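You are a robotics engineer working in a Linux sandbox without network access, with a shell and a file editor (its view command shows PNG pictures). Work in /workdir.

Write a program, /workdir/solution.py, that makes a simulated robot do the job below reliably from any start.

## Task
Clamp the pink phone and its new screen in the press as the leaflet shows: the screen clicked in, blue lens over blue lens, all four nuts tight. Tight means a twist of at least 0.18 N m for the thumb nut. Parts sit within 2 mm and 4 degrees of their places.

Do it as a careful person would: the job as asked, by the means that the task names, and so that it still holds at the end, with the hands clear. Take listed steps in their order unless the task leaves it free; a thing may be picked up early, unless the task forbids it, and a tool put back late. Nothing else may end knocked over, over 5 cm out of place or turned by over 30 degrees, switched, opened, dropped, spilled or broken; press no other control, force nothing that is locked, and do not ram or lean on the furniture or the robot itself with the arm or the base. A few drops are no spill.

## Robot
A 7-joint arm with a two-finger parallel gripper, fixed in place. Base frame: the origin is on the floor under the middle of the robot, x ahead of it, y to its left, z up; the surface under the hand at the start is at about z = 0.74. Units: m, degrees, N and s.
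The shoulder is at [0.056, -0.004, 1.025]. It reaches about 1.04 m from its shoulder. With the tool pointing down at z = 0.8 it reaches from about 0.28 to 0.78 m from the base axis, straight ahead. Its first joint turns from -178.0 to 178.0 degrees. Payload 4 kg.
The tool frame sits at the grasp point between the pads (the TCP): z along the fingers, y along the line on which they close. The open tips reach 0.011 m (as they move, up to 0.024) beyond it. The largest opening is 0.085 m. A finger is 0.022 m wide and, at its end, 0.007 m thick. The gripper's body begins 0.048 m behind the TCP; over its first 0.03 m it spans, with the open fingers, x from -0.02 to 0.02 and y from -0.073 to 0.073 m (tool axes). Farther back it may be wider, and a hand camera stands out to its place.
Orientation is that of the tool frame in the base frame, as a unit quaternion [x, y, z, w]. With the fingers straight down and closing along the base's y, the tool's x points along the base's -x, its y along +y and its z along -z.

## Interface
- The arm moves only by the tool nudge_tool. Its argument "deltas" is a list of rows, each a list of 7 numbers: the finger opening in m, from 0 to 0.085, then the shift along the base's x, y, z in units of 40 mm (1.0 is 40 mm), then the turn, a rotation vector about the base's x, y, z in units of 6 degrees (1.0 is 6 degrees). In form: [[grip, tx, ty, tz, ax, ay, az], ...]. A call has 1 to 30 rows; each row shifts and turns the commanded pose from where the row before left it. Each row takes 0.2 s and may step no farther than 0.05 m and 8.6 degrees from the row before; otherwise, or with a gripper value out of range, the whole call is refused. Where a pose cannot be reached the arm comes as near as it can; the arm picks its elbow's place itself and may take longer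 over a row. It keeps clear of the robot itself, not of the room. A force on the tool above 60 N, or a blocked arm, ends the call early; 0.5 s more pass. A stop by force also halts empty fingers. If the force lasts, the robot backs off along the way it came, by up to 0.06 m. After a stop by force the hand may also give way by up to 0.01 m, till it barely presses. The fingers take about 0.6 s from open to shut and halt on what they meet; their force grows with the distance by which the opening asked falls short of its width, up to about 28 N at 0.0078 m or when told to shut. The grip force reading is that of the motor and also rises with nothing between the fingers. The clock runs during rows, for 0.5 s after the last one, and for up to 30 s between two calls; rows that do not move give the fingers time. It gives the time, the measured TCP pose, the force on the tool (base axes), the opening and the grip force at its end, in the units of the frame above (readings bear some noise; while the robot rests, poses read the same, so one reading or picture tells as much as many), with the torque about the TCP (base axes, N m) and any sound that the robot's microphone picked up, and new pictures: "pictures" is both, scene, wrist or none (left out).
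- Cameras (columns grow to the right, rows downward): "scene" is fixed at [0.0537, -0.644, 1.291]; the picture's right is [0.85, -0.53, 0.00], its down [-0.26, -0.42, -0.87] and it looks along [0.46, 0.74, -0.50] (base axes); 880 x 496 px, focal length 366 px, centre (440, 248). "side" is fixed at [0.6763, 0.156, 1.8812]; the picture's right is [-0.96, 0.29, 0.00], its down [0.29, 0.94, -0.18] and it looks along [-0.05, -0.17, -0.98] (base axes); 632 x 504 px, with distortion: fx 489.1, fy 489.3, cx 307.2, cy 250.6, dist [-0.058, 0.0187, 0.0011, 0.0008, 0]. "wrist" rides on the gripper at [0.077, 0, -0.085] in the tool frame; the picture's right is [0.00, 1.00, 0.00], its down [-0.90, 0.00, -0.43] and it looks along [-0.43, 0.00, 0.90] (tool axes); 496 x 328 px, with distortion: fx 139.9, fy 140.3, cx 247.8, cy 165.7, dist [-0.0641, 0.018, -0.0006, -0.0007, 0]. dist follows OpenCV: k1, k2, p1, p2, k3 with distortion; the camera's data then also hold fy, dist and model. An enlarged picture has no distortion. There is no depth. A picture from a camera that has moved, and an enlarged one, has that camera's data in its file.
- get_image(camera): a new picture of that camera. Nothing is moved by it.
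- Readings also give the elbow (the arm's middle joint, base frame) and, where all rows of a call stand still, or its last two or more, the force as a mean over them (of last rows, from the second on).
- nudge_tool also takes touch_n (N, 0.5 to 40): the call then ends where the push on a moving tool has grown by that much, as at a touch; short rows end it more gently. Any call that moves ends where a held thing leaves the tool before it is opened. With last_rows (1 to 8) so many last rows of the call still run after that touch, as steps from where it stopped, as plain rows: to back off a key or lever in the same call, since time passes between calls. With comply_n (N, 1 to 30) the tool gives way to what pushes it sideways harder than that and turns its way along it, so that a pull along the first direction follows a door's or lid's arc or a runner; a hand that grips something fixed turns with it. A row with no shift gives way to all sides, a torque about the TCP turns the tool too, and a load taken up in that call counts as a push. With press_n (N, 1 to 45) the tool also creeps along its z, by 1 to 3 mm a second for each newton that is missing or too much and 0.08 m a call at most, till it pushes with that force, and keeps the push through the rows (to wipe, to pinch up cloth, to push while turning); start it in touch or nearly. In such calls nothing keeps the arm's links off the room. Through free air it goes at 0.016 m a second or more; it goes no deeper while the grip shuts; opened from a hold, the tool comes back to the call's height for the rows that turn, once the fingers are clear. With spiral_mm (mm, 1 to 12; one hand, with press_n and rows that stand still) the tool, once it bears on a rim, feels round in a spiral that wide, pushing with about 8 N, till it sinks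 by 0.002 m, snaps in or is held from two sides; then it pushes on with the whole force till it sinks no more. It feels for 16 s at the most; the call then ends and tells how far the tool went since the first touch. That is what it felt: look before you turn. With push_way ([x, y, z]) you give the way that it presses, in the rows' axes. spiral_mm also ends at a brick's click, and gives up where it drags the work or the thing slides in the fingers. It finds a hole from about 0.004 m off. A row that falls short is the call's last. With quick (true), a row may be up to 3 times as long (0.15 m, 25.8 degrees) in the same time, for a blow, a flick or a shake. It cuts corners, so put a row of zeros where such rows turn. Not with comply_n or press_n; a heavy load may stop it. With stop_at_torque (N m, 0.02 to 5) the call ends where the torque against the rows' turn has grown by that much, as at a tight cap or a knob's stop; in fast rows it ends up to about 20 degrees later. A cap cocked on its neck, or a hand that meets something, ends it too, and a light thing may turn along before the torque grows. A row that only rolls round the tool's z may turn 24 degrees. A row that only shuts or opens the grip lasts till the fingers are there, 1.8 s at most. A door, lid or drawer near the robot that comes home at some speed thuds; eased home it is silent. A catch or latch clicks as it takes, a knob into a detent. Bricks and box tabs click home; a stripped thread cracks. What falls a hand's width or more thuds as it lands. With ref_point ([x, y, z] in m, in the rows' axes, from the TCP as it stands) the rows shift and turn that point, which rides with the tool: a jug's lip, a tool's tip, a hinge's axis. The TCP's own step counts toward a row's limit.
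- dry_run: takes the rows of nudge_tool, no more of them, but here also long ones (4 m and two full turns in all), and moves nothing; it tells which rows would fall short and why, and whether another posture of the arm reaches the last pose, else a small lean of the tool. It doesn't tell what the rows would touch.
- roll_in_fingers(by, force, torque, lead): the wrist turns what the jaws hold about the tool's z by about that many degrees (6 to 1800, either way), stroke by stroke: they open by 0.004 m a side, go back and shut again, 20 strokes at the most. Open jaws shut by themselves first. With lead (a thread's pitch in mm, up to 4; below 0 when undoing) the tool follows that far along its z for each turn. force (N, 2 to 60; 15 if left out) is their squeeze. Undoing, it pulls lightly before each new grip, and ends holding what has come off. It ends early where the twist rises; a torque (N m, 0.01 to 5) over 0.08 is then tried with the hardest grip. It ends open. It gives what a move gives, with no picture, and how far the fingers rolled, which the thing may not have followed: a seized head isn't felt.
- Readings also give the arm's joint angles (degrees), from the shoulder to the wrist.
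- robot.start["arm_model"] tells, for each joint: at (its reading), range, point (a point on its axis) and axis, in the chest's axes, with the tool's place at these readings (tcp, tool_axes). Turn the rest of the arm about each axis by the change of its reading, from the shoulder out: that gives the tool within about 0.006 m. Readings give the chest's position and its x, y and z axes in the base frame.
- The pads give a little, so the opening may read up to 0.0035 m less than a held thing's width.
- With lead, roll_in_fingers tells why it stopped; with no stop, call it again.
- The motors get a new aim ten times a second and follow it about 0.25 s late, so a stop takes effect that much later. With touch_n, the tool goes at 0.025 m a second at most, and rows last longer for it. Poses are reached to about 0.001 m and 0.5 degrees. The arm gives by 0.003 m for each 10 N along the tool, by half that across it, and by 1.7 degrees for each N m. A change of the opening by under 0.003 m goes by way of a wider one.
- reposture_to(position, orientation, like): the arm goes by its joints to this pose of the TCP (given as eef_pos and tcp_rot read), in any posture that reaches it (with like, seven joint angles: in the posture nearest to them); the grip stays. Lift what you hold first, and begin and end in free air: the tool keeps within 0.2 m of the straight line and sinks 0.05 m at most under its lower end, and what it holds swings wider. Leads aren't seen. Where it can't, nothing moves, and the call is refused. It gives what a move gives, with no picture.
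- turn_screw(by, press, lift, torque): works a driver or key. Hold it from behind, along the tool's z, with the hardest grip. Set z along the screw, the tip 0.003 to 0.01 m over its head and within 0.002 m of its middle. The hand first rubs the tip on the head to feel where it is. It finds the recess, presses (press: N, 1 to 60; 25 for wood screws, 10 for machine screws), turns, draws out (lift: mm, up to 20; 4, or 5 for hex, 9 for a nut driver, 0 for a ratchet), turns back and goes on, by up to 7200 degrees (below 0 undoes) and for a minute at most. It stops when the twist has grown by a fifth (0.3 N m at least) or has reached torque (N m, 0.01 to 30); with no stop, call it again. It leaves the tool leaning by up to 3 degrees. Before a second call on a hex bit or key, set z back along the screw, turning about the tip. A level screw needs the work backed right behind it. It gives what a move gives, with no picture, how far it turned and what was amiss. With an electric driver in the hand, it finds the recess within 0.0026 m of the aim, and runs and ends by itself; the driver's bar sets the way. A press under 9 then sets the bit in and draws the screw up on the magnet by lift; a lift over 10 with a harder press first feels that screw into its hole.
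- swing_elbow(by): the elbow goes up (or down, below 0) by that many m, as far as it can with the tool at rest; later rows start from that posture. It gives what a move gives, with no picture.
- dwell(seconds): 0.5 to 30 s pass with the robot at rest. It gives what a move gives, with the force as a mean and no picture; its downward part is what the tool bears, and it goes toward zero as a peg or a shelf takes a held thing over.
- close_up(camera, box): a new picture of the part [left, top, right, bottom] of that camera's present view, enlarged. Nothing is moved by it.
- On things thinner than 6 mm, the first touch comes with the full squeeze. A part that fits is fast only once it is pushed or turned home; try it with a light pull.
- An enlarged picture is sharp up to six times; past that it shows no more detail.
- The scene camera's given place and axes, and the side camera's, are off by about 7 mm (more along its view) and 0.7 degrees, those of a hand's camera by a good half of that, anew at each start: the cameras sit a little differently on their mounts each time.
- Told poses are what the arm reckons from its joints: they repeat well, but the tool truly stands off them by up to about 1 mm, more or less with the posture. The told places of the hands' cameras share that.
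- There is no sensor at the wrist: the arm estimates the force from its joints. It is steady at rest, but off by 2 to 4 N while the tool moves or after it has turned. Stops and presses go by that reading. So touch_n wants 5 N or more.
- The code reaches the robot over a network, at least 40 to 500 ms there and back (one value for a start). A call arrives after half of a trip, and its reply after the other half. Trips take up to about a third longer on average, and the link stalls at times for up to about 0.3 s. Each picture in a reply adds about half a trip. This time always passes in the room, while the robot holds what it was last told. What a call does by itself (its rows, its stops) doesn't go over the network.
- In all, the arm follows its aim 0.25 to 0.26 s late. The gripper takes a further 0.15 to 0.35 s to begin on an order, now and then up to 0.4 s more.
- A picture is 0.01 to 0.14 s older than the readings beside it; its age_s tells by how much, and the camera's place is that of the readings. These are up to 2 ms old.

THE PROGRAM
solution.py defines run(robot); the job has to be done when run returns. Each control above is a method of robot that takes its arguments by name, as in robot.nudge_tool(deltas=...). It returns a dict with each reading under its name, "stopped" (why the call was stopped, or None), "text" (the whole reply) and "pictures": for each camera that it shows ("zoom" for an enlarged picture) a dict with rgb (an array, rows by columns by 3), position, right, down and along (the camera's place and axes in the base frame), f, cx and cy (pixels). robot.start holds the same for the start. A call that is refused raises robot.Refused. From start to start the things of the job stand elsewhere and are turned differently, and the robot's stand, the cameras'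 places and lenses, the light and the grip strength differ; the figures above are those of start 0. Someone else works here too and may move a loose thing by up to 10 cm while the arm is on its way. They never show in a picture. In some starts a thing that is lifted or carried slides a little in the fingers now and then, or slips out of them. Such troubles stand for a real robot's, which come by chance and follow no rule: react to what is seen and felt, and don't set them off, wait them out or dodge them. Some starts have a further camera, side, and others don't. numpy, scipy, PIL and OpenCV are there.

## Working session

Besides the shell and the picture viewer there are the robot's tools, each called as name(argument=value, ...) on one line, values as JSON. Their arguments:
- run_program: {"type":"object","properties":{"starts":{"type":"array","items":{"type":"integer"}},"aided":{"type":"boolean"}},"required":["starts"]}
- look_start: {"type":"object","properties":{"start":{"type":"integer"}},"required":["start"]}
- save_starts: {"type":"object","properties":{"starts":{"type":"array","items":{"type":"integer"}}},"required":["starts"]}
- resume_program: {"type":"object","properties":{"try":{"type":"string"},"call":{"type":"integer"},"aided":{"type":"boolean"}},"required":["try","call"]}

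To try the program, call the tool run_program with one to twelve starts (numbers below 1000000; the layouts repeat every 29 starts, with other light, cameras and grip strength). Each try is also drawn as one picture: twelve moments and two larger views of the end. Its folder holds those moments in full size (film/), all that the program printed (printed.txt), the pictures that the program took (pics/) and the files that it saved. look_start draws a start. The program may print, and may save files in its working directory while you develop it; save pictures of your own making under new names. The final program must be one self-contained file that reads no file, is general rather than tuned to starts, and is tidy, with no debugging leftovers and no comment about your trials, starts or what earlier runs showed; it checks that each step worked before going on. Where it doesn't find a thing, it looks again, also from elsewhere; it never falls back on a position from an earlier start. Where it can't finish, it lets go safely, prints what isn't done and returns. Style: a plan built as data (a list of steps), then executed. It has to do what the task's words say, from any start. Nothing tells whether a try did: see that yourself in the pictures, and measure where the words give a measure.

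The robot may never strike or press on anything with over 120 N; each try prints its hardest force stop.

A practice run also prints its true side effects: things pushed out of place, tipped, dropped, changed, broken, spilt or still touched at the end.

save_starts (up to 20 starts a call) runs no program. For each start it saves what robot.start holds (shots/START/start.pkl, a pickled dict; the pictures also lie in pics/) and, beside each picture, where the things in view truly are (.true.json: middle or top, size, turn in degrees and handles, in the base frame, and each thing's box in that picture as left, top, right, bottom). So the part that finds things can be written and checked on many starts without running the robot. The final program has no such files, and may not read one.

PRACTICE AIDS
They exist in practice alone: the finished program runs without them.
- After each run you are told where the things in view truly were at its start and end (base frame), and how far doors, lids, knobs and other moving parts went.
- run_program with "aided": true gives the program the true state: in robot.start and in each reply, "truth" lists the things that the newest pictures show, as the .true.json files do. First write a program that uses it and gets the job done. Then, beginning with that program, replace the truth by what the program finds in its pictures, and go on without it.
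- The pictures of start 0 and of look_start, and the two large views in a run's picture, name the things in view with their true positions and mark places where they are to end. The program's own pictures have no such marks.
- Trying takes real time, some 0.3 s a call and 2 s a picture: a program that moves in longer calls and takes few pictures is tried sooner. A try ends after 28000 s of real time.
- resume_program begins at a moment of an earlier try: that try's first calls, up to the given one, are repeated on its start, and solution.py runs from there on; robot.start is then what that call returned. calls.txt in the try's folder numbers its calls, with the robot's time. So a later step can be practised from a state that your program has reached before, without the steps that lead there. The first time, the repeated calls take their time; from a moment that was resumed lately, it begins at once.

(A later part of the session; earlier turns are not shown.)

run_program(starts=[67,68,69,70,71,72,87,88,89,90,91,92], aided=true)

```text
start 67: the program ran to its end; ended at 1410 s after 762 calls; force stops 0; side effects: none; picture: runs/027_start67/film.png
truly, at the start (base frame, m): end stop middle [0.635, -0.358, 0.752], turned 65.0 degrees; end stop middle [0.754, 0.398, 0.752], turned 177.0 degrees; silicone bed middle [0.485, 0.32, 0.754], turned -91.0 degrees; pink phone body middle [0.573, 0.319, 0.755], turned -91.0 degrees; pressing pad middle [0.526, -0.215, 0.754], turned -82.0 degrees; pressure plate middle [0.614, -0.203, 0.755], turned -82.0 degrees; cross bar middle [0.679, -0.194, 0.756], turned -82.0 degrees; cross bar middle [0.727, -0.188, 0.756], turned -82.0 degrees; white phone screen middle [0.661, 0.318, 0.752], turned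 -91.0 degrees; thumb nut middle [0.439, 0.131, 0.747], turned 77.0 degrees; thumb nut middle [0.526, 0.191, 0.747], turned 31.0 degrees; thumb nut middle [0.499, 0.051, 0.747], turned 53.0 degrees; thumb nut middle [0.728, 0.203, 0.747], turned -131.0 degrees; phone parts board middle [0.573, 0.319, 0.745], turned -91.0 degrees
truly, at the end (base frame, m): end stop middle [0.64, -0.001, 0.766], turned -90.0 degrees; end stop middle [0.64, 0.142, 0.766], turned 90.0 degrees; silicone bed middle [0.641, 0.07, 0.757], turned -90.0 degrees; pink phone body middle [0.641, 0.07, 0.764], turned -90.0 degrees; pressing pad middle [0.641, 0.07, 0.772], turned 90.0 degrees; pressure plate middle [0.641, 0.071, 0.78], turned 90.0 degrees; cross bar middle [0.64, 0.034, 0.789], turned 0.0 degrees; cross bar middle [0.662, -0.06, 0.745], turned -7.0 degrees; white phone screen middle [0.641, 0.07, 0.768], turned -90.0 degrees; thumb nut middle [0.439, 0.131, 0.747], turned 77.0 degrees; thumb nut middle [0.526, 0.191, 0.747], turned 31.0 degrees; thumb nut middle [0.499, 0.051, 0.747], turned 53.0 degrees; thumb nut middle [0.728, 0.203, 0.747], turned -131.0 degrees; phone parts board middle [0.573, 0.319, 0.745], turned -91.0 degrees
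@497 set the second bar: the cross bar cannot be reached
@553 set the second bar: the cross bar cannot be reached
@609 set the second bar: the cross bar cannot be reached
@665 set the second bar: the cross bar is not where it was seen
@721 set the second bar: the cross bar is not where it was seen
FAILED at 9
real 2584s cpu 687s

start 68: the program ran to its end; ended at 660 s after 332 calls; force stops 0; side effects: none; picture: runs/027_start68/film.png
truly, at the start (base frame, m): end stop middle [0.72, -0.244, 0.752], turned -80.0 degrees; end stop middle [0.747, 0.553, 0.752], turned 11.0 degrees; silicone bed middle [0.531, 0.393, 0.754], turned -88.0 degrees; pink phone body middle [0.619, 0.396, 0.755], turned -88.0 degrees; pressing pad middle [0.549, -0.071, 0.754], turned -91.0 degrees; pressure plate middle [0.637, -0.071, 0.755], turned -91.0 degrees; cross bar middle [0.703, -0.072, 0.756], turned -91.0 degrees; cross bar middle [0.751, -0.072, 0.756], turned -91.0 degrees; white phone screen middle [0.706, 0.399, 0.752], turned -88.0 degrees; thumb nut middle [0.446, 0.245, 0.747], turned -118.0 degrees; thumb nut middle [0.369, 0.333, 0.747], turned 10.0 degrees; thumb nut middle [0.438, -0.023, 0.747], turned 46.0 degrees; thumb nut middle [0.738, 0.055, 0.747], turned -75.0 degrees; press parts board middle [0.637, -0.071, 0.745], turned -91.0 degrees
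truly, at the end (base frame, m): end stop middle [0.646, 0.075, 0.771], turned 90.0 degrees; end stop middle [0.747, 0.553, 0.752], turned 11.0 degrees; silicone bed middle [0.531, 0.393, 0.754], turned -88.0 degrees; pink phone body middle [0.619, 0.396, 0.755], turned -88.0 degrees; pressing pad middle [0.549, -0.071, 0.754], turned -91.0 degrees; pressure plate middle [0.637, -0.071, 0.755], turned -91.0 degrees; cross bar middle [0.703, -0.072, 0.756], turned -91.0 degrees; cross bar middle [0.751, -0.072, 0.756], turned -91.0 degrees; white phone screen middle [0.706, 0.399, 0.752], turned -88.0 degrees; thumb nut middle [0.446, 0.245, 0.747], turned -118.0 degrees; thumb nut middle [0.369, 0.333, 0.747], turned 10.0 degrees; thumb nut middle [0.438, -0.023, 0.747], turned 46.0 degrees; thumb nut middle [0.738, 0.055, 0.747], turned -75.0 degrees; phone parts board middle [0.619, 0.396, 0.745], turned -88.0 degrees
@114 set the first end stop: the end stop is not where it was seen
@171 set the first end stop: the end stop is not where it was seen
@211 set the first end stop: the end stop cannot be reached
@251 set the first end stop: the end stop cannot be reached
@291 set the first end stop: the end stop cannot be reached
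FAILED at 1
real 2027s cpu 738s

start 69: the program ran to its end; ended at 1381 s after 752 calls; force stops 0; side effects: none; picture: runs/027_start69/film.png
truly, at the start (base frame, m): end stop middle [0.575, -0.316, 0.752], turned -150.0 degrees; end stop middle [0.708, 0.539, 0.752], turned -88.0 degrees; silicone bed middle [0.542, 0.355, 0.754], turned -90.0 degrees; pink phone body middle [0.63, 0.355, 0.755], turned -90.0 degrees; pressing pad middle [0.537, -0.111, 0.754], turned -94.0 degrees; pressure plate middle [0.625, -0.117, 0.755], turned -94.0 degrees; cross bar middle [0.691, -0.121, 0.756], turned -94.0 degrees; cross bar middle [0.739, -0.124, 0.756], turned -94.0 degrees; white phone screen middle [0.718, 0.355, 0.752], turned -90.0 degrees; thumb nut middle [0.463, 0.125, 0.747], turned -145.0 degrees; thumb nut middle [0.518, 0.063, 0.747], turned 49.0 degrees; thumb nut middle [0.387, 0.396, 0.747], turned -160.0 degrees; thumb nut middle [0.459, 0.306, 0.747], turned 84.0 degrees
truly, at the end (base frame, m): end stop middle [0.64, 0.049, 0.766], turned -90.0 degrees; end stop middle [0.64, 0.192, 0.766], turned 90.0 degrees; silicone bed middle [0.64, 0.121, 0.757], turned -90.0 degrees; pink phone body middle [0.64, 0.121, 0.764], turned -90.0 degrees; pressing pad middle [0.64, 0.12, 0.772], turned 90.0 degrees; pressure plate middle [0.64, 0.122, 0.781], turned 90.0 degrees; cross bar middle [0.691, -0.121, 0.756], turned -94.0 degrees; cross bar middle [0.739, -0.124, 0.756], turned -94.0 degrees; white phone screen middle [0.64, 0.121, 0.768], turned -90.0 degrees; thumb nut middle [0.463, 0.125, 0.747], turned -145.0 degrees; thumb nut middle [0.518, 0.063, 0.747], turned 49.0 degrees; thumb nut middle [0.387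, 0.396, 0.747], turned -160.0 degrees; thumb nut middle [0.459, 0.306, 0.747], turned 84.0 degrees; phone parts board middle [0.63, 0.355, 0.745], turned -90.0 degrees
@457 lay on the plate: the pressure plate does not sit in its place
@548 lay on the plate: the pressure plate does not sit in its place
@619 lay on the plate: the pressure plate is not in the fingers
@711 lay on the plate: the pressure plate does not sit in its place
FAILED at 7
real 2001s cpu 224s

start 70: the program ran to its end; ended at 1527 s after 877 calls; force stops 0; side effects: none; picture: runs/027_start70/film.png
truly, at the start (base frame, m): end stop middle [0.679, -0.309, 0.752], turned 73.0 degrees; end stop middle [0.548, 0.476, 0.752], turned 31.0 degrees; silicone bed middle [0.548, 0.319, 0.754], turned -90.0 degrees; pink phone body middle [0.636, 0.319, 0.755], turned -90.0 degrees; pressing pad middle [0.453, -0.108, 0.754], turned -108.0 degrees; pressure plate middle [0.537, -0.134, 0.755], turned -108.0 degrees; cross bar middle [0.6, -0.154, 0.756], turned -108.0 degrees; cross bar middle [0.645, -0.169, 0.756], turned -108.0 degrees; white phone screen middle [0.724, 0.319, 0.752], turned -90.0 degrees; thumb nut middle [0.379, 0.214, 0.747], turned -92.0 degrees; thumb nut middle [0.542, 0.089, 0.747], turned -113.0 degrees; thumb nut middle [0.749, -0.1, 0.747], turned 104.0 degrees; thumb nut middle [0.751, 0.193, 0.747], turned 105.0 degrees; press parts board middle [0.537, -0.134, 0.745], turned -108.0 degrees
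truly, at the end (base frame, m): end stop middle [0.64, 0.142, 0.766], turned 90.0 degrees; end stop middle [0.641, -0.002, 0.766], turned -91.0 degrees; silicone bed middle [0.641, 0.07, 0.757], turned -90.0 degrees; pink phone body middle [0.641, 0.07, 0.764], turned -90.0 degrees; pressing pad middle [0.641, 0.07, 0.772], turned -90.0 degrees; pressure plate middle [0.641, 0.071, 0.78], turned -90.0 degrees; cross bar middle [0.64, 0.034, 0.789], turned 180.0 degrees; cross bar middle [0.641, 0.107, 0.789], turned 180.0 degrees; white phone screen middle [0.641, 0.07, 0.768], turned -90.0 degrees; thumb nut middle [0.687, 0.034, 0.806], turned -134.0 degrees; thumb nut middle [0.593, 0.106, 0.806], turned -118.0 degrees; thumb nut middle [0.593, 0.034, 0.806], turned 158.0 degrees; thumb nut middle [0.687, 0.106, 0.806], turned 24.0 degrees; screen press leaflet middle [0.889, 0.07, 0.873], turned -90.0 degrees; phone parts board middle [0.636, 0.319, 0.745], turned -90.0 degrees; press parts board middle [0.537, -0.134, 0.745], turned -108.0 degrees
truly, parts that move: light switch rocker turns from -7 (shut) to 7 (open) degrees: 7 at the start, 7 to 7 on the way, 7 at the end
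@314 click in the screen: the screen is not in the fingers
DONE
real 2122s cpu 239s

start 71: the program ran to its end; ended at 1280 s after 860 calls; force stops 0; side effects: none; picture: runs/027_start71/film.png
truly, at the start (base frame, m): end stop middle [0.74, -0.366, 0.752], turned 160.0 degrees; end stop middle [0.873, 0.451, 0.752], turned 15.0 degrees; silicone bed middle [0.462, 0.279, 0.754], turned -62.0 degrees; pink phone body middle [0.54, 0.32, 0.755], turned -62.0 degrees; pressing pad middle [0.542, -0.173, 0.754], turned -89.0 degrees; pressure plate middle [0.63, -0.172, 0.755], turned -89.0 degrees; cross bar middle [0.696, -0.171, 0.756], turned -89.0 degrees; cross bar middle [0.744, -0.17, 0.756], turned -89.0 degrees; white phone screen middle [0.618, 0.361, 0.752], turned -62.0 degrees; thumb nut middle [0.37, 0.038, 0.747], turned 122.0 degrees; thumb nut middle [0.741, 0.099, 0.747], turned 170.0 degrees; thumb nut middle [0.546, 0.019, 0.747], turned -167.0 degrees; thumb nut middle [0.742, 0.014, 0.747], turned -79.0 degrees; phone parts board middle [0.54, 0.32, 0.745], turned -62.0 degrees
truly, at the end (base frame, m): end stop middle [0.641, -0.001, 0.766], turned -91.0 degrees; end stop middle [0.64, 0.142, 0.766], turned 90.0 degrees; silicone bed middle [0.641, 0.071, 0.757], turned -90.0 degrees; pink phone body middle [0.641, 0.071, 0.764], turned -90.0 degrees; pressing pad middle [0.641, 0.07, 0.772], turned 90.0 degrees; pressure plate middle [0.641, 0.071, 0.78], turned 90.0 degrees; cross bar middle [0.639, 0.034, 0.789], turned 0.0 degrees; cross bar middle [0.64, 0.107, 0.789], turned 0.0 degrees; white phone screen middle [0.641, 0.071, 0.768], turned -90.0 degrees; thumb nut middle [0.687, 0.034, 0.806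], turned 134.0 degrees; thumb nut middle [0.687, 0.106, 0.806], turned 158.0 degrees; thumb nut middle [0.593, 0.106, 0.806], turned -158.0 degrees; thumb nut middle [0.593, 0.034, 0.806], turned -72.0 degrees; screen press leaflet middle [0.889, 0.07, 0.873], turned -90.0 degrees; phone parts board middle [0.54, 0.32, 0.745], turned -62.0 degrees; press parts board middle [0.63, -0.172, 0.745], turned -89.0 degrees
truly, parts that move: light switch rocker turns from -7 (shut) to 7 (open) degrees: 7 at the start, 7 to 7 on the way, 7 at the end
@60 set the first end stop: the end stop is not where it was seen
DONE
real 2180s cpu 317s

start 72: the program ran to its end; ended at 1433 s after 832 calls; force stops 0; side effects: none; picture: runs/027_start72/film.png
truly, at the start (base frame, m): end stop middle [0.617, -0.203, 0.752], turned -2.0 degrees; end stop middle [0.711, 0.571, 0.752], turned -67.0 degrees; silicone bed middle [0.475, 0.372, 0.754], turned -84.0 degrees; pink phone body middle [0.563, 0.381, 0.755], turned -84.0 degrees; pressing pad middle [0.456, -0.029, 0.754], turned -96.0 degrees; pressure plate middle [0.544, -0.039, 0.755], turned -96.0 degrees; cross bar middle [0.609, -0.047, 0.756], turned -96.0 degrees; cross bar middle [0.657, -0.052, 0.756], turned -96.0 degrees; white phone screen middle [0.65, 0.391, 0.752], turned -84.0 degrees; thumb nut middle [0.537, 0.54, 0.747], turned 156.0 degrees; thumb nut middle [0.415, 0.16, 0.747], turned 134.0 degrees; thumb nut middle [0.735, 0.189, 0.747], turned 11.0 degrees; thumb nut middle [0.728, 0.108, 0.747], turned 108.0 degrees
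truly, at the end (base frame, m): end stop middle [0.64, 0.099, 0.766], turned -91.0 degrees; end stop middle [0.64, 0.242, 0.766], turned 90.0 degrees; silicone bed middle [0.641, 0.171, 0.757], turned -90.0 degrees; pink phone body middle [0.641, 0.171, 0.764], turned -90.0 degrees; pressing pad middle [0.64, 0.17, 0.772], turned -90.0 degrees; pressure plate middle [0.641, 0.171, 0.78], turned 90.0 degrees; cross bar middle [0.64, 0.135, 0.789], turned 180.0 degrees; cross bar middle [0.639, 0.206, 0.789], turned 180.0 degrees; white phone screen middle [0.641, 0.171, 0.768], turned -90.0 degrees; thumb nut middle [0.687, 0.206, 0.806], turned 96.0 degrees; thumb nut middle [0.687, 0.134, 0.806], turned 135.0 degrees; thumb nut middle [0.593, 0.134, 0.806], turned 23.0 degrees; thumb nut middle [0.593, 0.206, 0.806], turned 142.0 degrees; screen press leaflet middle [0.878, 0.149, 0.873], turned -87.0 degrees; phone parts board middle [0.563, 0.381, 0.745], turned -84.0 degrees; press parts board middle [0.544, -0.039, 0.745], turned -96.0 degrees
truly, parts that move: light switch rocker turns from -7 (shut) to 7 (open) degrees: 7 at the start, 7 to 7 on the way, 7 at the end
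@87 set the second end stop: the end stop is not where it was seen
DONE
real 1882s cpu 173s

start 87: the program ran to its end; ended at 905 s after 611 calls; force stops 0; side effects: none; picture: runs/027_start87/film.png
truly, at the start (base frame, m): end stop middle [0.837, -0.378, 0.752], turned -176.0 degrees; end stop middle [0.651, 0.386, 0.752], turned 97.0 degrees; silicone bed middle [0.478, 0.146, 0.754], turned -74.0 degrees; pink phone body middle [0.563, 0.17, 0.755], turned -74.0 degrees; pressing pad middle [0.539, -0.3, 0.754], turned -88.0 degrees; pressure plate middle [0.627, -0.297, 0.755], turned -88.0 degrees; cross bar middle [0.693, -0.295, 0.756], turned -88.0 degrees; cross bar middle [0.741, -0.293, 0.756], turned -88.0 degrees; white phone screen middle [0.647, 0.195, 0.752], turned -74.0 degrees; thumb nut middle [0.748, 0.015, 0.747], turned 57.0 degrees; thumb nut middle [0.451, -0.18, 0.747], turned -130.0 degrees; thumb nut middle [0.76, 0.089, 0.747], turned 87.0 degrees; thumb nut middle [0.732, -0.159, 0.747], turned -105.0 degrees; press parts board middle [0.627, -0.297, 0.745], turned -88.0 degrees
truly, at the end (base frame, m): end stop middle [0.641, 0.042, 0.766], turned 91.0 degrees; end stop middle [0.641, -0.101, 0.766], turned -91.0 degrees; silicone bed middle [0.641, -0.03, 0.757], turned 90.0 degrees; pink phone body middle [0.641, -0.03, 0.764], turned -90.0 degrees; pressing pad middle [0.641, -0.03, 0.772], turned -90.0 degrees; pressure plate middle [0.641, -0.03, 0.78], turned -90.0 degrees; cross bar middle [0.641, -0.065, 0.789], turned 0.0 degrees; cross bar middle [0.64, 0.006, 0.789], turned 0.0 degrees; white phone screen middle [0.641, -0.03, 0.768], turned -90.0 degrees; thumb nut middle [0.593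, 0.006, 0.806], turned -156.0 degrees; thumb nut middle [0.687, -0.066, 0.806], turned -112.0 degrees; thumb nut middle [0.687, 0.006, 0.806], turned -71.0 degrees; thumb nut middle [0.593, -0.066, 0.806], turned -45.0 degrees; screen press leaflet middle [0.889, -0.03, 0.873], turned -90.0 degrees; phone parts board middle [0.563, 0.17, 0.745], turned -74.0 degrees; press parts board middle [0.627, -0.297, 0.745], turned -88.0 degrees
DONE
real 1230s cpu 94s

start 88: the program ran to its end; ended at 1194 s after 772 calls; force stops 0; side effects: none; picture: runs/027_start88/film.png
truly, at the start (base frame, m): end stop middle [0.815, -0.103, 0.752], turned 171.0 degrees; end stop middle [0.634, 0.558, 0.752], turned -48.0 degrees; silicone bed middle [0.551, 0.394, 0.754], turned -90.0 degrees; pink phone body middle [0.639, 0.393, 0.755], turned -90.0 degrees; pressing pad middle [0.542, -0.065, 0.754], turned -90.0 degrees; pressure plate middle [0.63, -0.065, 0.755], turned -90.0 degrees; cross bar middle [0.696, -0.065, 0.756], turned -90.0 degrees; cross bar middle [0.744, -0.065, 0.756], turned -90.0 degrees; white phone screen middle [0.727, 0.393, 0.752], turned -90.0 degrees; thumb nut middle [0.549, 0.16, 0.747], turned 134.0 degrees; thumb nut middle [0.351, 0.104, 0.747], turned 108.0 degrees; thumb nut middle [0.523, 0.078, 0.747], turned 38.0 degrees; thumb nut middle [0.513, 0.25, 0.747], turned 32.0 degrees; phone parts board middle [0.639, 0.393, 0.745], turned -90.0 degrees; press parts board middle [0.63, -0.065, 0.745], turned -90.0 degrees
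truly, at the end (base frame, m): end stop middle [0.64, 0.099, 0.766], turned -90.0 degrees; end stop middle [0.64, 0.242, 0.766], turned 91.0 degrees; silicone bed middle [0.64, 0.17, 0.757], turned -90.0 degrees; pink phone body middle [0.641, 0.17, 0.764], turned -90.0 degrees; pressing pad middle [0.641, 0.17, 0.772], turned 90.0 degrees; pressure plate middle [0.641, 0.171, 0.78], turned 90.0 degrees; cross bar middle [0.64, 0.134, 0.789], turned -180.0 degrees; cross bar middle [0.641, 0.206, 0.789], turned 0.0 degrees; white phone screen middle [0.641, 0.17, 0.768], turned -90.0 degrees; thumb nut middle [0.593, 0.134, 0.806], turned 135.0 degrees; thumb nut middle [0.687, 0.134, 0.806], turned 112.0 degrees; thumb nut middle [0.593, 0.206, 0.806], turned 52.0 degrees; thumb nut middle [0.687, 0.206, 0.806], turned 53.0 degrees; screen press leaflet middle [0.889, 0.17, 0.873], turned -90.0 degrees; phone parts board middle [0.639, 0.393, 0.745], turned -90.0 degrees; press parts board middle [0.63, -0.065, 0.745], turned -90.0 degrees
DONE
real 1819s cpu 194s

start 89: the program ran to its end; ended at 1565 s after 988 calls; force stops 0; side effects: none; picture: runs/027_start89/film.png
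truly, at the start (base frame, m): end stop middle [0.386, -0.019, 0.752], turned 19.0 degrees; end stop middle [0.767, 0.48, 0.752], turned 119.0 degrees; silicone bed middle [0.475, 0.424, 0.754], turned -90.0 degrees; pink phone body middle [0.563, 0.423, 0.755], turned -90.0 degrees; pressing pad middle [0.548, -0.087, 0.754], turned -95.0 degrees; pressure plate middle [0.636, -0.095, 0.755], turned -95.0 degrees; cross bar middle [0.701, -0.101, 0.756], turned -95.0 degrees; cross bar middle [0.749, -0.105, 0.756], turned -95.0 degrees; white phone screen middle [0.651, 0.423, 0.752], turned -90.0 degrees; thumb nut middle [0.555, 0.206, 0.747], turned 125.0 degrees; thumb nut middle [0.405, 0.129, 0.747], turned 162.0 degrees; thumb nut middle [0.753, 0.141, 0.747], turned -50.0 degrees; thumb nut middle [0.461, 0.211, 0.747], turned 96.0 degrees; phone parts board middle [0.563, 0.423, 0.745], turned -90.0 degrees
truly, at the end (base frame, m): end stop middle [0.64, 0.099, 0.766], turned -90.0 degrees; end stop middle [0.64, 0.242, 0.766], turned 91.0 degrees; silicone bed middle [0.641, 0.17, 0.757], turned -90.0 degrees; pink phone body middle [0.641, 0.171, 0.764], turned -90.0 degrees; pressing pad middle [0.64, 0.17, 0.773], turned 90.0 degrees; pressure plate middle [0.666, 0.027, 0.744], turned 0.0 degrees; cross bar middle [0.701, -0.101, 0.756], turned -95.0 degrees; cross bar middle [0.749, -0.105, 0.756], turned -95.0 degrees; white phone screen middle [0.641, 0.171, 0.768], turned -90.0 degrees; thumb nut middle [0.555, 0.206, 0.747], turned 125.0 degrees; thumb nut middle [0.405, 0.129, 0.747], turned 162.0 degrees; thumb nut middle [0.753, 0.141, 0.747], turned -50.0 degrees; thumb nut middle [0.461, 0.211, 0.747], turned 96.0 degrees; phone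 parts board middle [0.567, 0.423, 0.745], turned -91.0 degrees
@113 set the first end stop: the end stop is not where it was seen
@164 set the first end stop: the end stop is not in the fingers
@714 lay on the plate: the pressure plate cannot be reached
@754 lay on the plate: the pressure plate cannot be reached
@794 lay on the plate: the pressure plate cannot be reached
@854 lay on the plate: the pressure plate is not in the fingers
@947 lay on the plate: the pressure plate is not in the fingers
FAILED at 7
real 2326s cpu 454s

start 90: the program ran to its end; ended at 1092 s after 729 calls; force stops 0; side effects: none; picture: runs/027_start90/film.png
truly, at the start (base frame, m): end stop middle [0.541, -0.467, 0.752], turned -5.0 degrees; end stop middle [0.904, 0.267, 0.752], turned 155.0 degrees; silicone bed middle [0.542, 0.193, 0.754], turned -91.0 degrees; pink phone body middle [0.63, 0.191, 0.755], turned -91.0 degrees; pressing pad middle [0.514, -0.279, 0.754], turned -92.0 degrees; pressure plate middle [0.602, -0.283, 0.755], turned -92.0 degrees; cross bar middle [0.668, -0.285, 0.756], turned -92.0 degrees; cross bar middle [0.716, -0.287, 0.756], turned -92.0 degrees; white phone screen middle [0.718, 0.189, 0.752], turned -91.0 degrees; thumb nut middle [0.461, -0.125, 0.747], turned -109.0 degrees; thumb nut middle [0.727, -0.148, 0.747], turned 108.0 degrees; thumb nut middle [0.446, 0.204, 0.747], turned -177.0 degrees; thumb nut middle [0.523, -0.068, 0.747], turned 131.0 degrees; press parts board middle [0.602, -0.283, 0.745], turned -92.0 degrees
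truly, at the end (base frame, m): end stop middle [0.64, -0.102, 0.766], turned -90.0 degrees; end stop middle [0.641, 0.042, 0.766], turned 91.0 degrees; silicone bed middle [0.64, -0.03, 0.757], turned 90.0 degrees; pink phone body middle [0.641, -0.031, 0.764], turned -90.0 degrees; pressing pad middle [0.641, -0.03, 0.772], turned -90.0 degrees; pressure plate middle [0.641, -0.031, 0.78], turned -90.0 degrees; cross bar middle [0.64, -0.066, 0.789], turned 0.0 degrees; cross bar middle [0.641, 0.006, 0.789], turned 0.0 degrees; white phone screen middle [0.641, -0.031, 0.768], turned -90.0 degrees; thumb nut middle [0.687, -0.066, 0.806], turned -112.0 degrees; thumb nut middle [0.687, 0.006, 0.806], turned 111.0 degrees; thumb nut middle [0.593, 0.006, 0.806], turned 160.0 degrees; thumb nut middle [0.593, -0.066, 0.806], turned 136.0 degrees; screen press leaflet middle [0.887, -0.048, 0.873], turned -90.0 degrees; phone parts board middle [0.63, 0.191, 0.745], turned -91.0 degrees; press parts board middle [0.602, -0.283, 0.745], turned -92.0 degrees
truly, parts that move: light switch rocker turns from -7 (shut) to 7 (open) degrees: 7 at the start, 7 to 7 on the way, 7 at the end
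@117 set the first end stop: the end stop is not in the fingers
DONE
real 1615s cpu 226s

start 91: the program ran to its end; ended at 1859 s after 1080 calls; force stops 0; side effects: none; picture: runs/027_start91/film.png
truly, at the start (base frame, m): end stop middle [0.752, -0.161, 0.752], turned -140.0 degrees; end stop middle [0.707, 0.62, 0.752], turned -86.0 degrees; silicone bed middle [0.538, 0.487, 0.754], turned -104.0 degrees; pink phone body middle [0.623, 0.466, 0.755], turned -104.0 degrees; pressing pad middle [0.541, -0.015, 0.754], turned -87.0 degrees; pressure plate middle [0.629, -0.011, 0.755], turned -87.0 degrees; cross bar middle [0.695, -0.008, 0.756], turned -87.0 degrees; cross bar middle [0.743, -0.006, 0.756], turned -87.0 degrees; white phone screen middle [0.709, 0.445, 0.752], turned -104.0 degrees; thumb nut middle [0.753, 0.241, 0.747], turned -94.0 degrees; thumb nut middle [0.524, 0.238, 0.747], turned -77.0 degrees; thumb nut middle [0.458, 0.148, 0.747], turned -91.0 degrees; thumb nut middle [0.545, -0.157, 0.747], turned 136.0 degrees; press parts board middle [0.629, -0.011, 0.745], turned -87.0 degrees
truly, at the end (base frame, m): end stop middle [0.64, 0.149, 0.766], turned -91.0 degrees; end stop middle [0.64, 0.292, 0.766], turned 90.0 degrees; silicone bed middle [0.641, 0.221, 0.757], turned -90.0 degrees; pink phone body middle [0.641, 0.221, 0.764], turned -90.0 degrees; pressing pad middle [0.641, 0.221, 0.772], turned 90.0 degrees; pressure plate middle [0.641, 0.221, 0.78], turned 90.0 degrees; cross bar middle [0.641, 0.185, 0.789], turned 0.0 degrees; cross bar middle [0.639, 0.256, 0.789], turned 0.0 degrees; white phone screen middle [0.641, 0.221, 0.768], turned -90.0 degrees; thumb nut middle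 [0.753, 0.241, 0.747], turned -94.0 degrees; thumb nut middle [0.593, 0.256, 0.806], turned -84.0 degrees; thumb nut middle [0.687, 0.184, 0.806], turned -82.0 degrees; thumb nut middle [0.54, 0.303, 0.752], turned 174.0 degrees; phone parts board middle [0.623, 0.466, 0.745], turned -104.0 degrees
@697 set nut 3: the thumb nut is not where it was seen
@751 set nut 3: the thumb nut is not where it was seen
@807 set nut 3: the thumb nut is not where it was seen
@863 set nut 3: the thumb nut is not where it was seen
@946 set nut 3: the thumb nut is not where it was seen
@1002 set nut 3: the thumb nut is not where it was seen
FAILED at 12
real 3876s cpu 1573s

start 92: the program ran to its end; ended at 1272 s after 750 calls; force stops 0; side effects: none; picture: runs/027_start92/film.png
truly, at the start (base frame, m): end stop middle [0.684, -0.318, 0.752], turned -7.0 degrees; end stop middle [0.863, 0.437, 0.752], turned 143.0 degrees; silicone bed middle [0.529, 0.364, 0.754], turned -86.0 degrees; pink phone body middle [0.617, 0.371, 0.755], turned -86.0 degrees; pressing pad middle [0.499, -0.146, 0.754], turned -78.0 degrees; pressure plate middle [0.585, -0.127, 0.755], turned -78.0 degrees; cross bar middle [0.65, -0.114, 0.756], turned -78.0 degrees; cross bar middle [0.697, -0.104, 0.756], turned -78.0 degrees; white phone screen middle [0.705, 0.377, 0.752], turned -86.0 degrees; thumb nut middle [0.435, 0.026, 0.747], turned -86.0 degrees; thumb nut middle [0.457, 0.129, 0.747], turned 80.0 degrees; thumb nut middle [0.412, 0.139, 0.747], turned 3.0 degrees; thumb nut middle [0.746, 0.182, 0.747], turned -15.0 degrees; phone parts board middle [0.617, 0.371, 0.745], turned -86.0 degrees
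truly, at the end (base frame, m): end stop middle [0.641, 0.049, 0.766], turned -91.0 degrees; end stop middle [0.64, 0.192, 0.766], turned 90.0 degrees; silicone bed middle [0.64, 0.121, 0.757], turned -90.0 degrees; pink phone body middle [0.641, 0.12, 0.764], turned -90.0 degrees; pressing pad middle [0.641, 0.121, 0.772], turned 90.0 degrees; pressure plate middle [0.641, 0.121, 0.78], turned 90.0 degrees; cross bar middle [0.641, 0.084, 0.789], turned 0.0 degrees; cross bar middle [0.64, 0.155, 0.789], turned 0.0 degrees; white phone screen middle [0.641, 0.12, 0.768], turned -90.0 degrees; thumb nut middle [0.687, 0.084, 0.806], turned -112.0 degrees; thumb nut middle [0.594, 0.084, 0.801], turned 112.0 degrees; thumb nut middle [0.593, 0.156, 0.806], turned 6.0 degrees; thumb nut middle [0.687, 0.156, 0.806], turned -111.0 degrees; screen press leaflet middle [0.882, 0.103, 0.873], turned -90.0 degrees; phone parts board middle [0.617, 0.371, 0.745], turned -86.0 degrees; press parts board middle [0.585, -0.127, 0.745], turned -78.0 degrees
DONE
real 1843s cpu 155s
```

```bash
cd /workdir; cat dev/ctx.sh; cat dev/t_drop.py; for s in 67 68 69 70 71 72 87 88 89 90 91 92; do echo "== $s: $(grep -c DROP runs/027_start$s/trace.txt) drops: $(grep -o 'DROP [a-z ]*' runs/027_start$s/trace.txt | sed 's/DROP //' | tr '\n' ',')"; done; grep -n "DROP\|^!!\|> pick\|stock\|cross bar.* q \|study\|^== " runs/027_start67/trace.txt | sed -n '/== 8/,$p' | cut -c1-190
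```

```text
#!/bin/sh
# ctx.sh run pattern before after [nth]
awk -v p="$2" -v b="$3" -v a="$4" -v n="${5:-1}" '{L[NR]=$0} $0~p{c++; if(c==n) h=NR} END{for(i=h-b;i<=h+a;i++) if(L[i]!="") print L[i]}' /workdir/runs/$1/trace.txt | sed -E 's/ j=\[[^]]*\]//; s/nudge delta=/n/; s/ +/ /g; s/pressure plate/plate/g' | cut -c1-170
import re,glob,sys,pickle
from harness import *
for f in sorted(sum((glob.glob(f'/workdir/runs/{r}*/trace.txt') for r in sys.argv[1:]),[])):
    L=open(f).read().split('\n'); d0=f.rsplit('/',1)[0]
    for i,l in enumerate(L):
        if not l.startswith('   DROP') and not (l.startswith('!!') and 'left the tool' in l and not any('DROP' in x for x in L[i-4:i])): continue
        m=re.match(r'   DROP (.*) \[(.*)\]',l)
        if not m: print(d0[-7:],'NATURAL',l[:40]); continue
        name,p=m[1],np.array(eval(m[2]))
        st=next((re.match(r'   (stock\d+)',x)[1] for x in L[i:] if x.startswith('   stock')),None)
        if not st: continue
        j=next(k for k in range(i,len(L)) if L[k].startswith('   '+st))
        seen=[x for x in L[j+1:j+15] if x.startswith('     <'+name)]
        seen=min(seen,key=lambda x:np.linalg.norm(np.array(x.split('[')[1].split(']')[0].split(),float)[:2]/1e3-p[:2]),default='  none')
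        rest=[]
        for x in L[j:]:
            if x.startswith('== ') or x.startswith('   DROP'): break
            if x.startswith('!!'): rest.append(re.sub(r'the (end stop|silicone bed|phone|screen|pressing pad|pressure plate|cross bar|thumb nut)','X',x.split(': ',1)[1])[:24])
        print(d0[-7:],name[-5:],st[5:],seen.strip()[len(name)+1:].replace('true-seen=','e'),'|',';'.join(rest[1:] if rest and 'stopped short' in rest[0] else rest))
== 67: 2 drops: screen ,cross bar ,
== 68: 1 drops: end stop ,
== 69: 1 drops: pressure plate ,
== 70: 6 drops: end stop ,screen ,pressure plate ,cross bar ,thumb nut ,thumb nut ,
== 71: 4 drops: end stop ,screen ,cross bar ,thumb nut ,
== 72: 5 drops: end stop ,screen ,pressure plate ,thumb nut ,thumb nut ,
== 87: 3 drops: end stop ,pressure plate ,thumb nut ,
== 88: 5 drops: screen ,pressure plate ,cross bar ,thumb nut ,thumb nut ,
== 89: 3 drops: end stop ,end stop ,pressure plate ,
== 90: 4 drops: end stop ,end stop ,screen ,cross bar ,
== 91: 2 drops: cross bar ,thumb nut ,
== 92: 4 drops: end stop ,cross bar ,cross bar ,thumb nut ,
529:== 8 set the first bar
530: > pick <cross bar [ 679.1 -194.9  760.2] yaw 97.5 tilt 0.0 q 1.00*1.00> <grip h180 l0.0 t0.0 a0.0>
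535: > locate <cross bar [ 679.1 -194.9  760.2] yaw 97.5 tilt 0.0 q 1.00*1.00>
546:!! set the first bar: the arm stopped short (stopped in row 10: the held thing left the tool; the commanded pose is now the measured one)
590:   stock2 cpu 35 missing []
595:     <cross bar [ 726.6 -188.4  760.3] yaw 97.5 tilt 0.1 q 0.93*1.00> true-seen=[0.4 0.4 0.7] tilt 0
596:     <cross bar [ 666.5 -133.7  756.8] yaw 127.8 tilt 9.8 q 0.90*1.00> true-seen=[0.7 0.5 0.1] tilt 11
597: > pick <cross bar [ 666.5 -133.7  756.8] yaw 127.8 tilt 9.8 q 0.90*1.00> <grip h180 l0.0 t0.0 a0.0>
602: > locate <cross bar [ 666.5 -133.7  756.8] yaw 127.8 tilt 9.8 q 0.90*1.00>
616:   m063 study 4 views cpu 6 <cross bar [ 666.5 -134.1  757.8] yaw 127.8 tilt 7.7 q 0.97*0.94> true-seen=[ 0.5  0.8 -0.8] tilt 11
664: > seen_at <cross bar [640.2  33.8 794.3] yaw -179.8 tilt 0.1 q 0.00*1.00> [[639.9  33.5 794.2] -0.0]
668:== 9 set the second bar
669: > pick <cross bar [ 726.6 -188.4  760.3] yaw 97.5 tilt 0.1 q 0.93*1.00> <grip h180 l0.0 t0.0 a0.0>
674: > locate <cross bar [ 726.6 -188.4  760.3] yaw 97.5 tilt 0.1 q 0.93*1.00>
684:   DROP cross bar [0.6733, -0.0099, 0.8549]
686:!! set the second bar: the arm stopped short (stopped in row 1: the held thing left the tool)
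730:   stock3 cpu 9 missing []
735:     <cross bar [661.9 -60.5 750.5] yaw 172.7 tilt 0.0 q 0.88*0.98> true-seen=[ 0.1  0.5 -0.5] tilt 0
736:!! set the second bar: the cross bar cannot be reached
780:   stock4 cpu 118 missing []
785:     <cross bar [660.1 -51.4 763.6] yaw -178.1 tilt 20.3 q 0.70*1.00> true-seen=[  0.6  -7.5 -13.9] tilt 0
786: > pick <cross bar [660.1 -51.4 763.6] yaw -178.1 tilt 20.3 q 0.70*1.00> <grip h180 l-6 t-20 a-0.024>
791: > locate <cross bar [660.1 -51.4 763.6] yaw -178.1 tilt 20.3 q 0.70*1.00>
805:   m076 study 4 views cpu 16 <cross bar#2 [660.3 -48.4 755.9] yaw -179.9 tilt 13.9 q 0.56*1.00> true-seen=[ 1.7 -9.5 -2.3] tilt 0
807:!! set the second bar: the cross bar cannot be reached
851:   stock5 cpu 70 missing []
856:     <cross bar [653.7 -52.8 762.2] yaw 180.0 tilt 0.0 q 0.48*0.95> true-seen=[  8.3  -7.2 -12.2] tilt 0
857: > pick <cross bar [653.7 -52.8 762.2] yaw 180.0 tilt 0.0 q 0.48*0.95> <grip h180 l0 t0 a0.0>
862: > locate <cross bar [653.7 -52.8 762.2] yaw 180.0 tilt 0.0 q 0.48*0.95>
876:   m078 study 4 views cpu 18 <cross bar [660.5 -52.3 755.4] yaw 180.0 tilt 5.8 q 0.45*1.00> true-seen=[ 1.5 -7.2 -5.4] tilt 0
878:!! set the second bar: the cross bar cannot be reached
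922:   stock6 cpu 87 missing []
927:     <cross bar [661.8 -61.1 750.3] yaw 172.5 tilt 6.7 q 0.96*0.88> true-seen=[ 0.1  0.5 -0.3] tilt 0
928: > pick <cross bar [661.8 -61.1 750.3] yaw 172.5 tilt 6.7 q 0.96*0.88> <grip h180 l0 t10 a0.024>
933: > locate <cross bar [661.8 -61.1 750.3] yaw 172.5 tilt 6.7 q 0.96*0.88>
947:   m080 study 4 views cpu 18 <cross bar#2 [664.9 -48.6 754.4] yaw -179.9 tilt 0.0 q 0.43*1.00> true-seen=[ -2.9 -11.4  -0.5] tilt 0
948:!! set the second bar: the cross bar is not where it was seen
992:   stock7 cpu 116 missing []
997:     <cross bar [643.5 -52.9 761.6] yaw 179.9 tilt 0.0 q 0.48*1.00> true-seen=[ 18.5  -7.1 -11.6] tilt 0
998: > pick <cross bar [643.5 -52.9 761.6] yaw 179.9 tilt 0.0 q 0.48*1.00> <grip h180 l0 t-10 a-0.024>
1003: > locate <cross bar [643.5 -52.9 761.6] yaw 179.9 tilt 0.0 q 0.48*1.00>
1017:   m082 study 4 views cpu 17 <cross bar [648.6 -52.3 754.2] yaw -179.9 tilt 0.1 q 0.44*1.00> true-seen=[13.4 -7.7 -4.2] tilt 0
1018:!! set the second bar: the cross bar is not where it was seen
1062:   stock8 cpu 101 missing []
1067:     <cross bar [661.9 -60.8 750.4] yaw 172.6 tilt 4.2 q 0.94*0.78> true-seen=[ 0.1  0.4 -0.4] tilt 0
```

View /workdir/runs/027_start67/film.png

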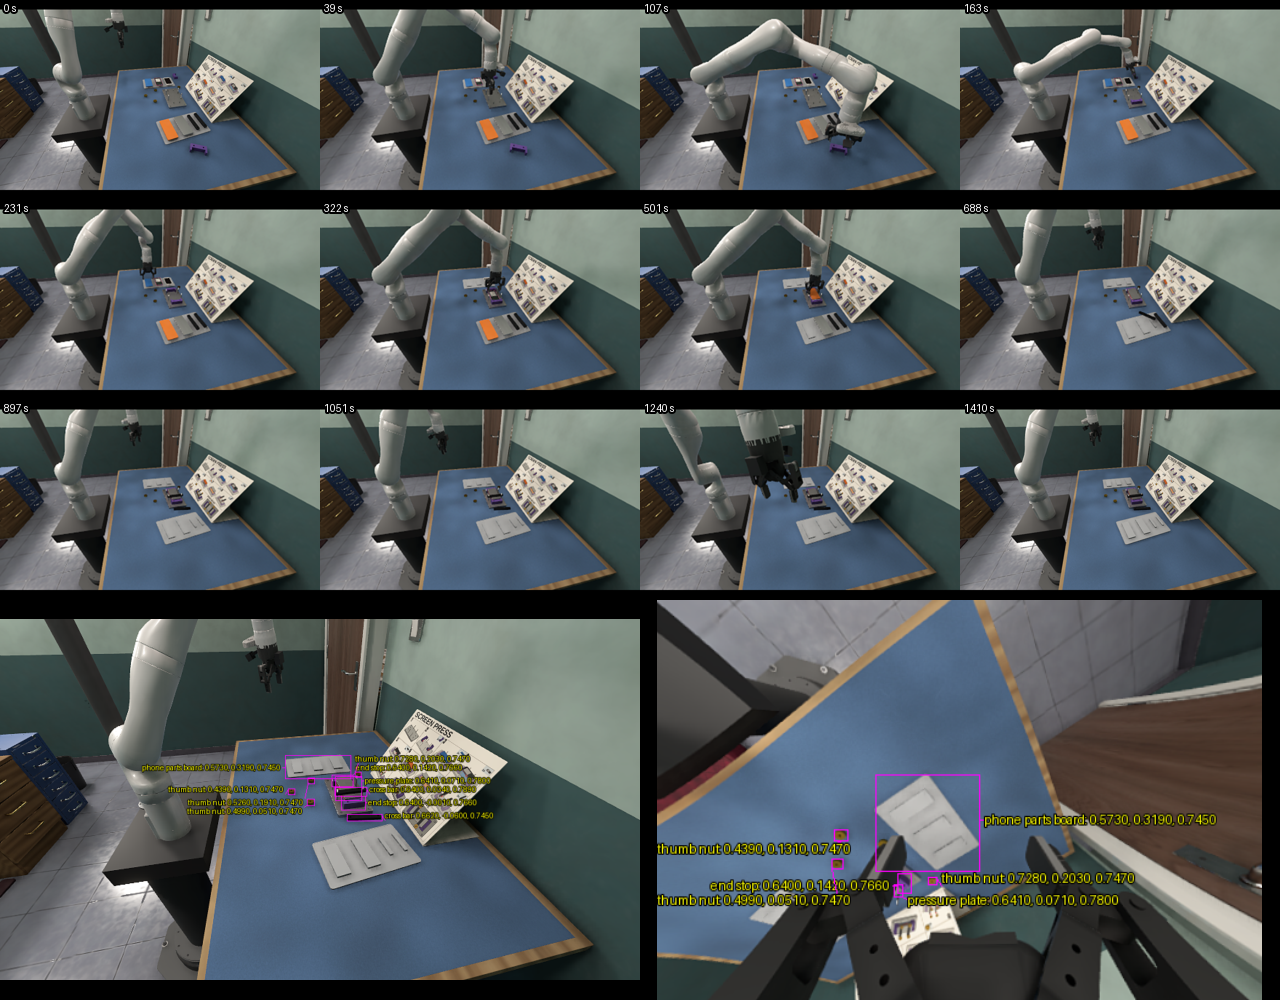

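```bash
cd /workdir; f(){ grep -n "DROP\|^!!\|> pick\|stock\|     <$2.* q \|study\|^== \|feel_top\|seen_at" runs/027_start$1/trace.txt | sed -n "/== $3/,\$p" | cut -c1-180; }; echo 68; f 68 "end stop" 1; echo 69; f 69 "pressure plate" 7; 
```

```text
68
63:== 1 set the first end stop
64: > pick <end stop [ 721.7 -251.1  764.1] yaw 10.3 tilt 0.0 q 1.00*1.00> <grip h0 l0.0 t0.0 a0.0>
79:   DROP end stop [0.6396, 0.092, 0.8192]
81:!! set the first end stop: the arm stopped short (stopped in row 1: the held thing left the tool)
125:   stock1 cpu 91 missing []
131:     <end stop [754.  555.3 764.3] yaw 101.3 tilt 0.0 q 0.93*1.00> true-seen=[-0.1 -0.9 -0.3] tilt 0
138:     <end stop#1 [646.4  74.7 787.7] yaw -172.5 tilt 0.1 q 0.95*1.00> true-seen=[-0.4  0.3  0.3] tilt 90
139: > pick <end stop#1 [646.4  74.7 787.7] yaw -172.5 tilt 0.1 q 0.95*1.00> <grip h90 l-30 t0 a0.0>
159:   m003 study 4 views cpu 36 <end stop#0 [654.4  75.2 774.2] yaw -172.3 tilt 0.5 q 0.49*1.00> true-seen=[-8.4 -0.4 13.8] tilt 90
160:!! set the first end stop: the end stop is not where it was seen
204:   stock2 cpu 102 missing []
209:     <end stop [754.3 555.  764.2] yaw 101.0 tilt 0.1 q 0.99*1.00> true-seen=[-0.5 -0.7 -0.2] tilt 0
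217:     <end stop#1 [646.4  74.7 788.4] yaw 7.4 tilt 0.1 q 0.96*1.00> true-seen=[-0.4  0.3 -0.4] tilt 90
218: > pick <end stop#1 [646.4  74.7 788.4] yaw 7.4 tilt 0.1 q 0.96*1.00> <grip h-90 l-30 t0 a0.0>
238:   m005 study 4 views cpu 37 <end stop#0 [654.3  75.1 774.4] yaw 7.5 tilt 0.3 q 0.45*1.00> true-seen=[-8.3 -0.2 13.6] tilt 90
239:!! set the first end stop: the end stop is not where it was seen
283:   stock3 cpu 111 missing []
290:     <end stop [754.2 555.1 764.5] yaw 100.9 tilt 0.1 q 0.97*1.00> true-seen=[-0.3 -0.8 -0.4] tilt 0
296:     <end stop [644.1  70.9 765.4] yaw 7.3 tilt 0.0 q 0.43*1.00> true-seen=[ 2.8 -2.9 17.6] tilt 90
297:!! set the first end stop: the end stop cannot be reached
341:   stock4 cpu 111 missing []
347:     <end stop [754.  555.  764.4] yaw 100.9 tilt 0.1 q 0.97*1.00> true-seen=[-0.1 -0.6 -0.4] tilt 0
354:     <end stop [651.7  71.9 765.8] yaw -172.8 tilt 0.0 q 0.36*1.00> true-seen=[-6.6 10.  17.2] tilt 90
355:!! set the first end stop: the end stop cannot be reached
399:   stock5 cpu 100 missing []
404:     <end stop [754.3 555.2 764.3] yaw 101.1 tilt 0.2 q 0.95*1.00> true-seen=[-0.4 -0.9 -0.3] tilt 0
412:     <end stop [659.1  72.9 766.5] yaw 7.7 tilt 0.0 q 0.49*1.00> true-seen=[-12.1  -4.9  16.5] tilt 90
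413:!! set the first end stop: the end stop cannot be reached
457:   stock6 cpu 107 missing []
462:     <end stop [754.3 554.8 764. ] yaw 101.1 tilt 0.2 q 0.99*1.00> true-seen=[-0.4 -0.4  0.1] tilt 0
470:     <end stop [653.5  68.8 763.1] yaw 0.7 tilt 0.0 q 0.50*1.00> true-seen=[-7.4 -0.8 19.9] tilt 90
69
463:== 7 lay on the plate
464: > pick <pressure plate [ 625.1 -116.1  758.9] yaw 86.5 tilt 0.0 q 0.82*1.00> <grip h180 l0.0 t0.0 a0.0>
478:   DROP pressure plate [0.6249, -0.1152, 0.8548]
480:!! lay on the plate: the arm stopped short (stopped in row 1: the held thing left the tool)
524:   stock1 cpu 10 missing []
530:     <pressure plate [ 623.5 -115.8  758.8] yaw 88.5 tilt 0.0 q 0.95*1.00> true-seen=[-0.5 -0.2  0.2] tilt 0
532: > pick <pressure plate [ 623.5 -115.8  758.8] yaw 88.5 tilt 0.0 q 0.95*1.00> <grip h180 l0.0 t0.0 a0.0>
552:!! lay on the plate: the arm stopped short (stopped in row 1: the held thing left the tool; the commanded pose is now the measured one)
596:   stock2 cpu 37 missing []
603:     <pressure plate [635.7 120.8 785. ] yaw 88.9 tilt 0.2 q 0.87*1.00> true-seen=[ 0.3 -0.8 -0. ] tilt 2
608: > seen_at <pressure plate [635.7 120.8 785. ] yaw 88.9 tilt 0.2 q 0.87*1.00> [[640.3 120.7 784.3] -90.0]
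611: < seen_at False
612: > pick <pressure plate [635.7 120.8 785. ] yaw 88.9 tilt 0.2 q 0.87*1.00> <grip h0 l0.0 t0.0 a0.0>
631:   m063 study 4 views cpu 9 <pressure plate [636.2 120.8 784.7] yaw 88.8 tilt 3.2 q 0.86*1.00> true-seen=[-0.  -0.8  0.3] tilt 2
664: > seen_at <pressure plate [640.  120.8 784.4] yaw 90.0 tilt 0.4 q 0.00*1.00> [[640.3 120.7 784.3] -90.0]
667: < seen_at True
668: > feel_top [[640.3 120.7 784.3] -90.0] 0.0120
674: < feel_top 0.0010
675:!! lay on the plate: the pressure plate does not sit in its place
719:   stock3 cpu 37 missing []
726:     <pressure plate [639.8 122.5 785.6] yaw 90.4 tilt 2.4 q 0.86*1.00> true-seen=[ 0.3  0.4 -0.6] tilt 1
731: > seen_at <pressure plate [639.8 122.5 785.6] yaw 90.4 tilt 2.4 q 0.86*1.00> [[640.3 120.7 784.3] -90.0]
734: < seen_at True
735: > feel_top [[640.3 120.7 784.3] -90.0] 0.0120
741: < feel_top 0.0008
742: > pick <pressure plate [639.8 122.5 785.6] yaw 90.4 tilt 2.4 q 0.86*1.00> <grip h0 l0.0 t0.0 a0.0>
761:   m073 study 4 views cpu 1 <pressure plate [640.3 122.9 785.6] yaw 90.5 tilt 1.6 q 0.88*1.00> true-seen=[-0.2  0.  -0.6] tilt 1
793: > seen_at <pressure plate [640.6 120.8 784.7] yaw 90.0 tilt 0.1 q 0.00*1.00> [[640.3 120.7 784.3] -90.0]
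796: < seen_at True
797: > feel_top [[640.3 120.7 784.3] -90.0] 0.0120
803: < feel_top 0.0008
804:!! lay on the plate: the pressure plate does not sit in its place
848:   stock4 cpu 21 missing []
855:     <pressure plate [640.1 123.  784.9] yaw 89.8 tilt 0.3 q 0.89*1.00> true-seen=[-0.1 -1.   0.1] tilt 1
860: > seen_at <pressure plate [640.1 123.  784.9] yaw 89.8 tilt 0.3 q 0.89*1.00> [[640.3 120.7 784.3] -90.0]
863: < seen_at True
864: > feel_top [[640.3 120.7 784.3] -90.0] 0.0120
870: < feel_top 0.0010
871: > pick <pressure plate [640.1 123.  784.9] yaw 89.8 tilt 0.3 q 0.89*1.00> <grip h0 l0.0 t0.0 a0.0>
890:   m083 study 4 views cpu 3 <pressure plate [640.1 122.7 785.1] yaw 90.3 tilt 1.4 q 0.88*1.00> true-seen=[-0.2 -0.8 -0.1] tilt 1
896:!! lay on the plate: the pressure plate is not in the fingers
940:   stock5 cpu 35 missing []
947:     <pressure plate [639.2 122.7 784.9] yaw 90.2 tilt 0.3 q 0.87*1.00> true-seen=[-0.2 -0.7  0.1] tilt 1
952: > seen_at <pressure plate [639.2 122.7 784.9] yaw 90.2 tilt 0.3 q 0.87*1.00> [[640.3 120.7 784.3] -90.0]
955: < seen_at True
956: > feel_top [[640.3 120.7 784.3] -90.0] 0.0120
962: < feel_top 0.0008
963: > pick <pressure plate [639.2 122.7 784.9] yaw 90.2 tilt 0.3 q 0.87*1.00> <grip h0 l0.0 t0.0 a0.0>
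982:   m086 study 4 views cpu 1 <pressure plate [639.8 122.8 784.9] yaw 90.4 tilt 0.6 q 0.88*1.00> true-seen=[ 0.2 -0.8  0.1] tilt 1
1015: > seen_at <pressure plate [640.7 120.7 784.2] yaw 90.0 tilt 0.3 q 0.00*1.00> [[640.3 120.7 784.3] -90.0]
1018: < seen_at True
1019: > feel_top [[640.3 120.7 784.3] -90.0] 0.0120
1025: < feel_top 0.0010
1026:!! lay on the plate: the pressure plate does not sit in its place
1070:   stock6 cpu 22 missing []
1077:     <pressure plate [640.5 123.  784.7] yaw 89.7 tilt 0.1 q 0.90*1.00> true-seen=[-0.5 -1.   0.3] tilt 1
```

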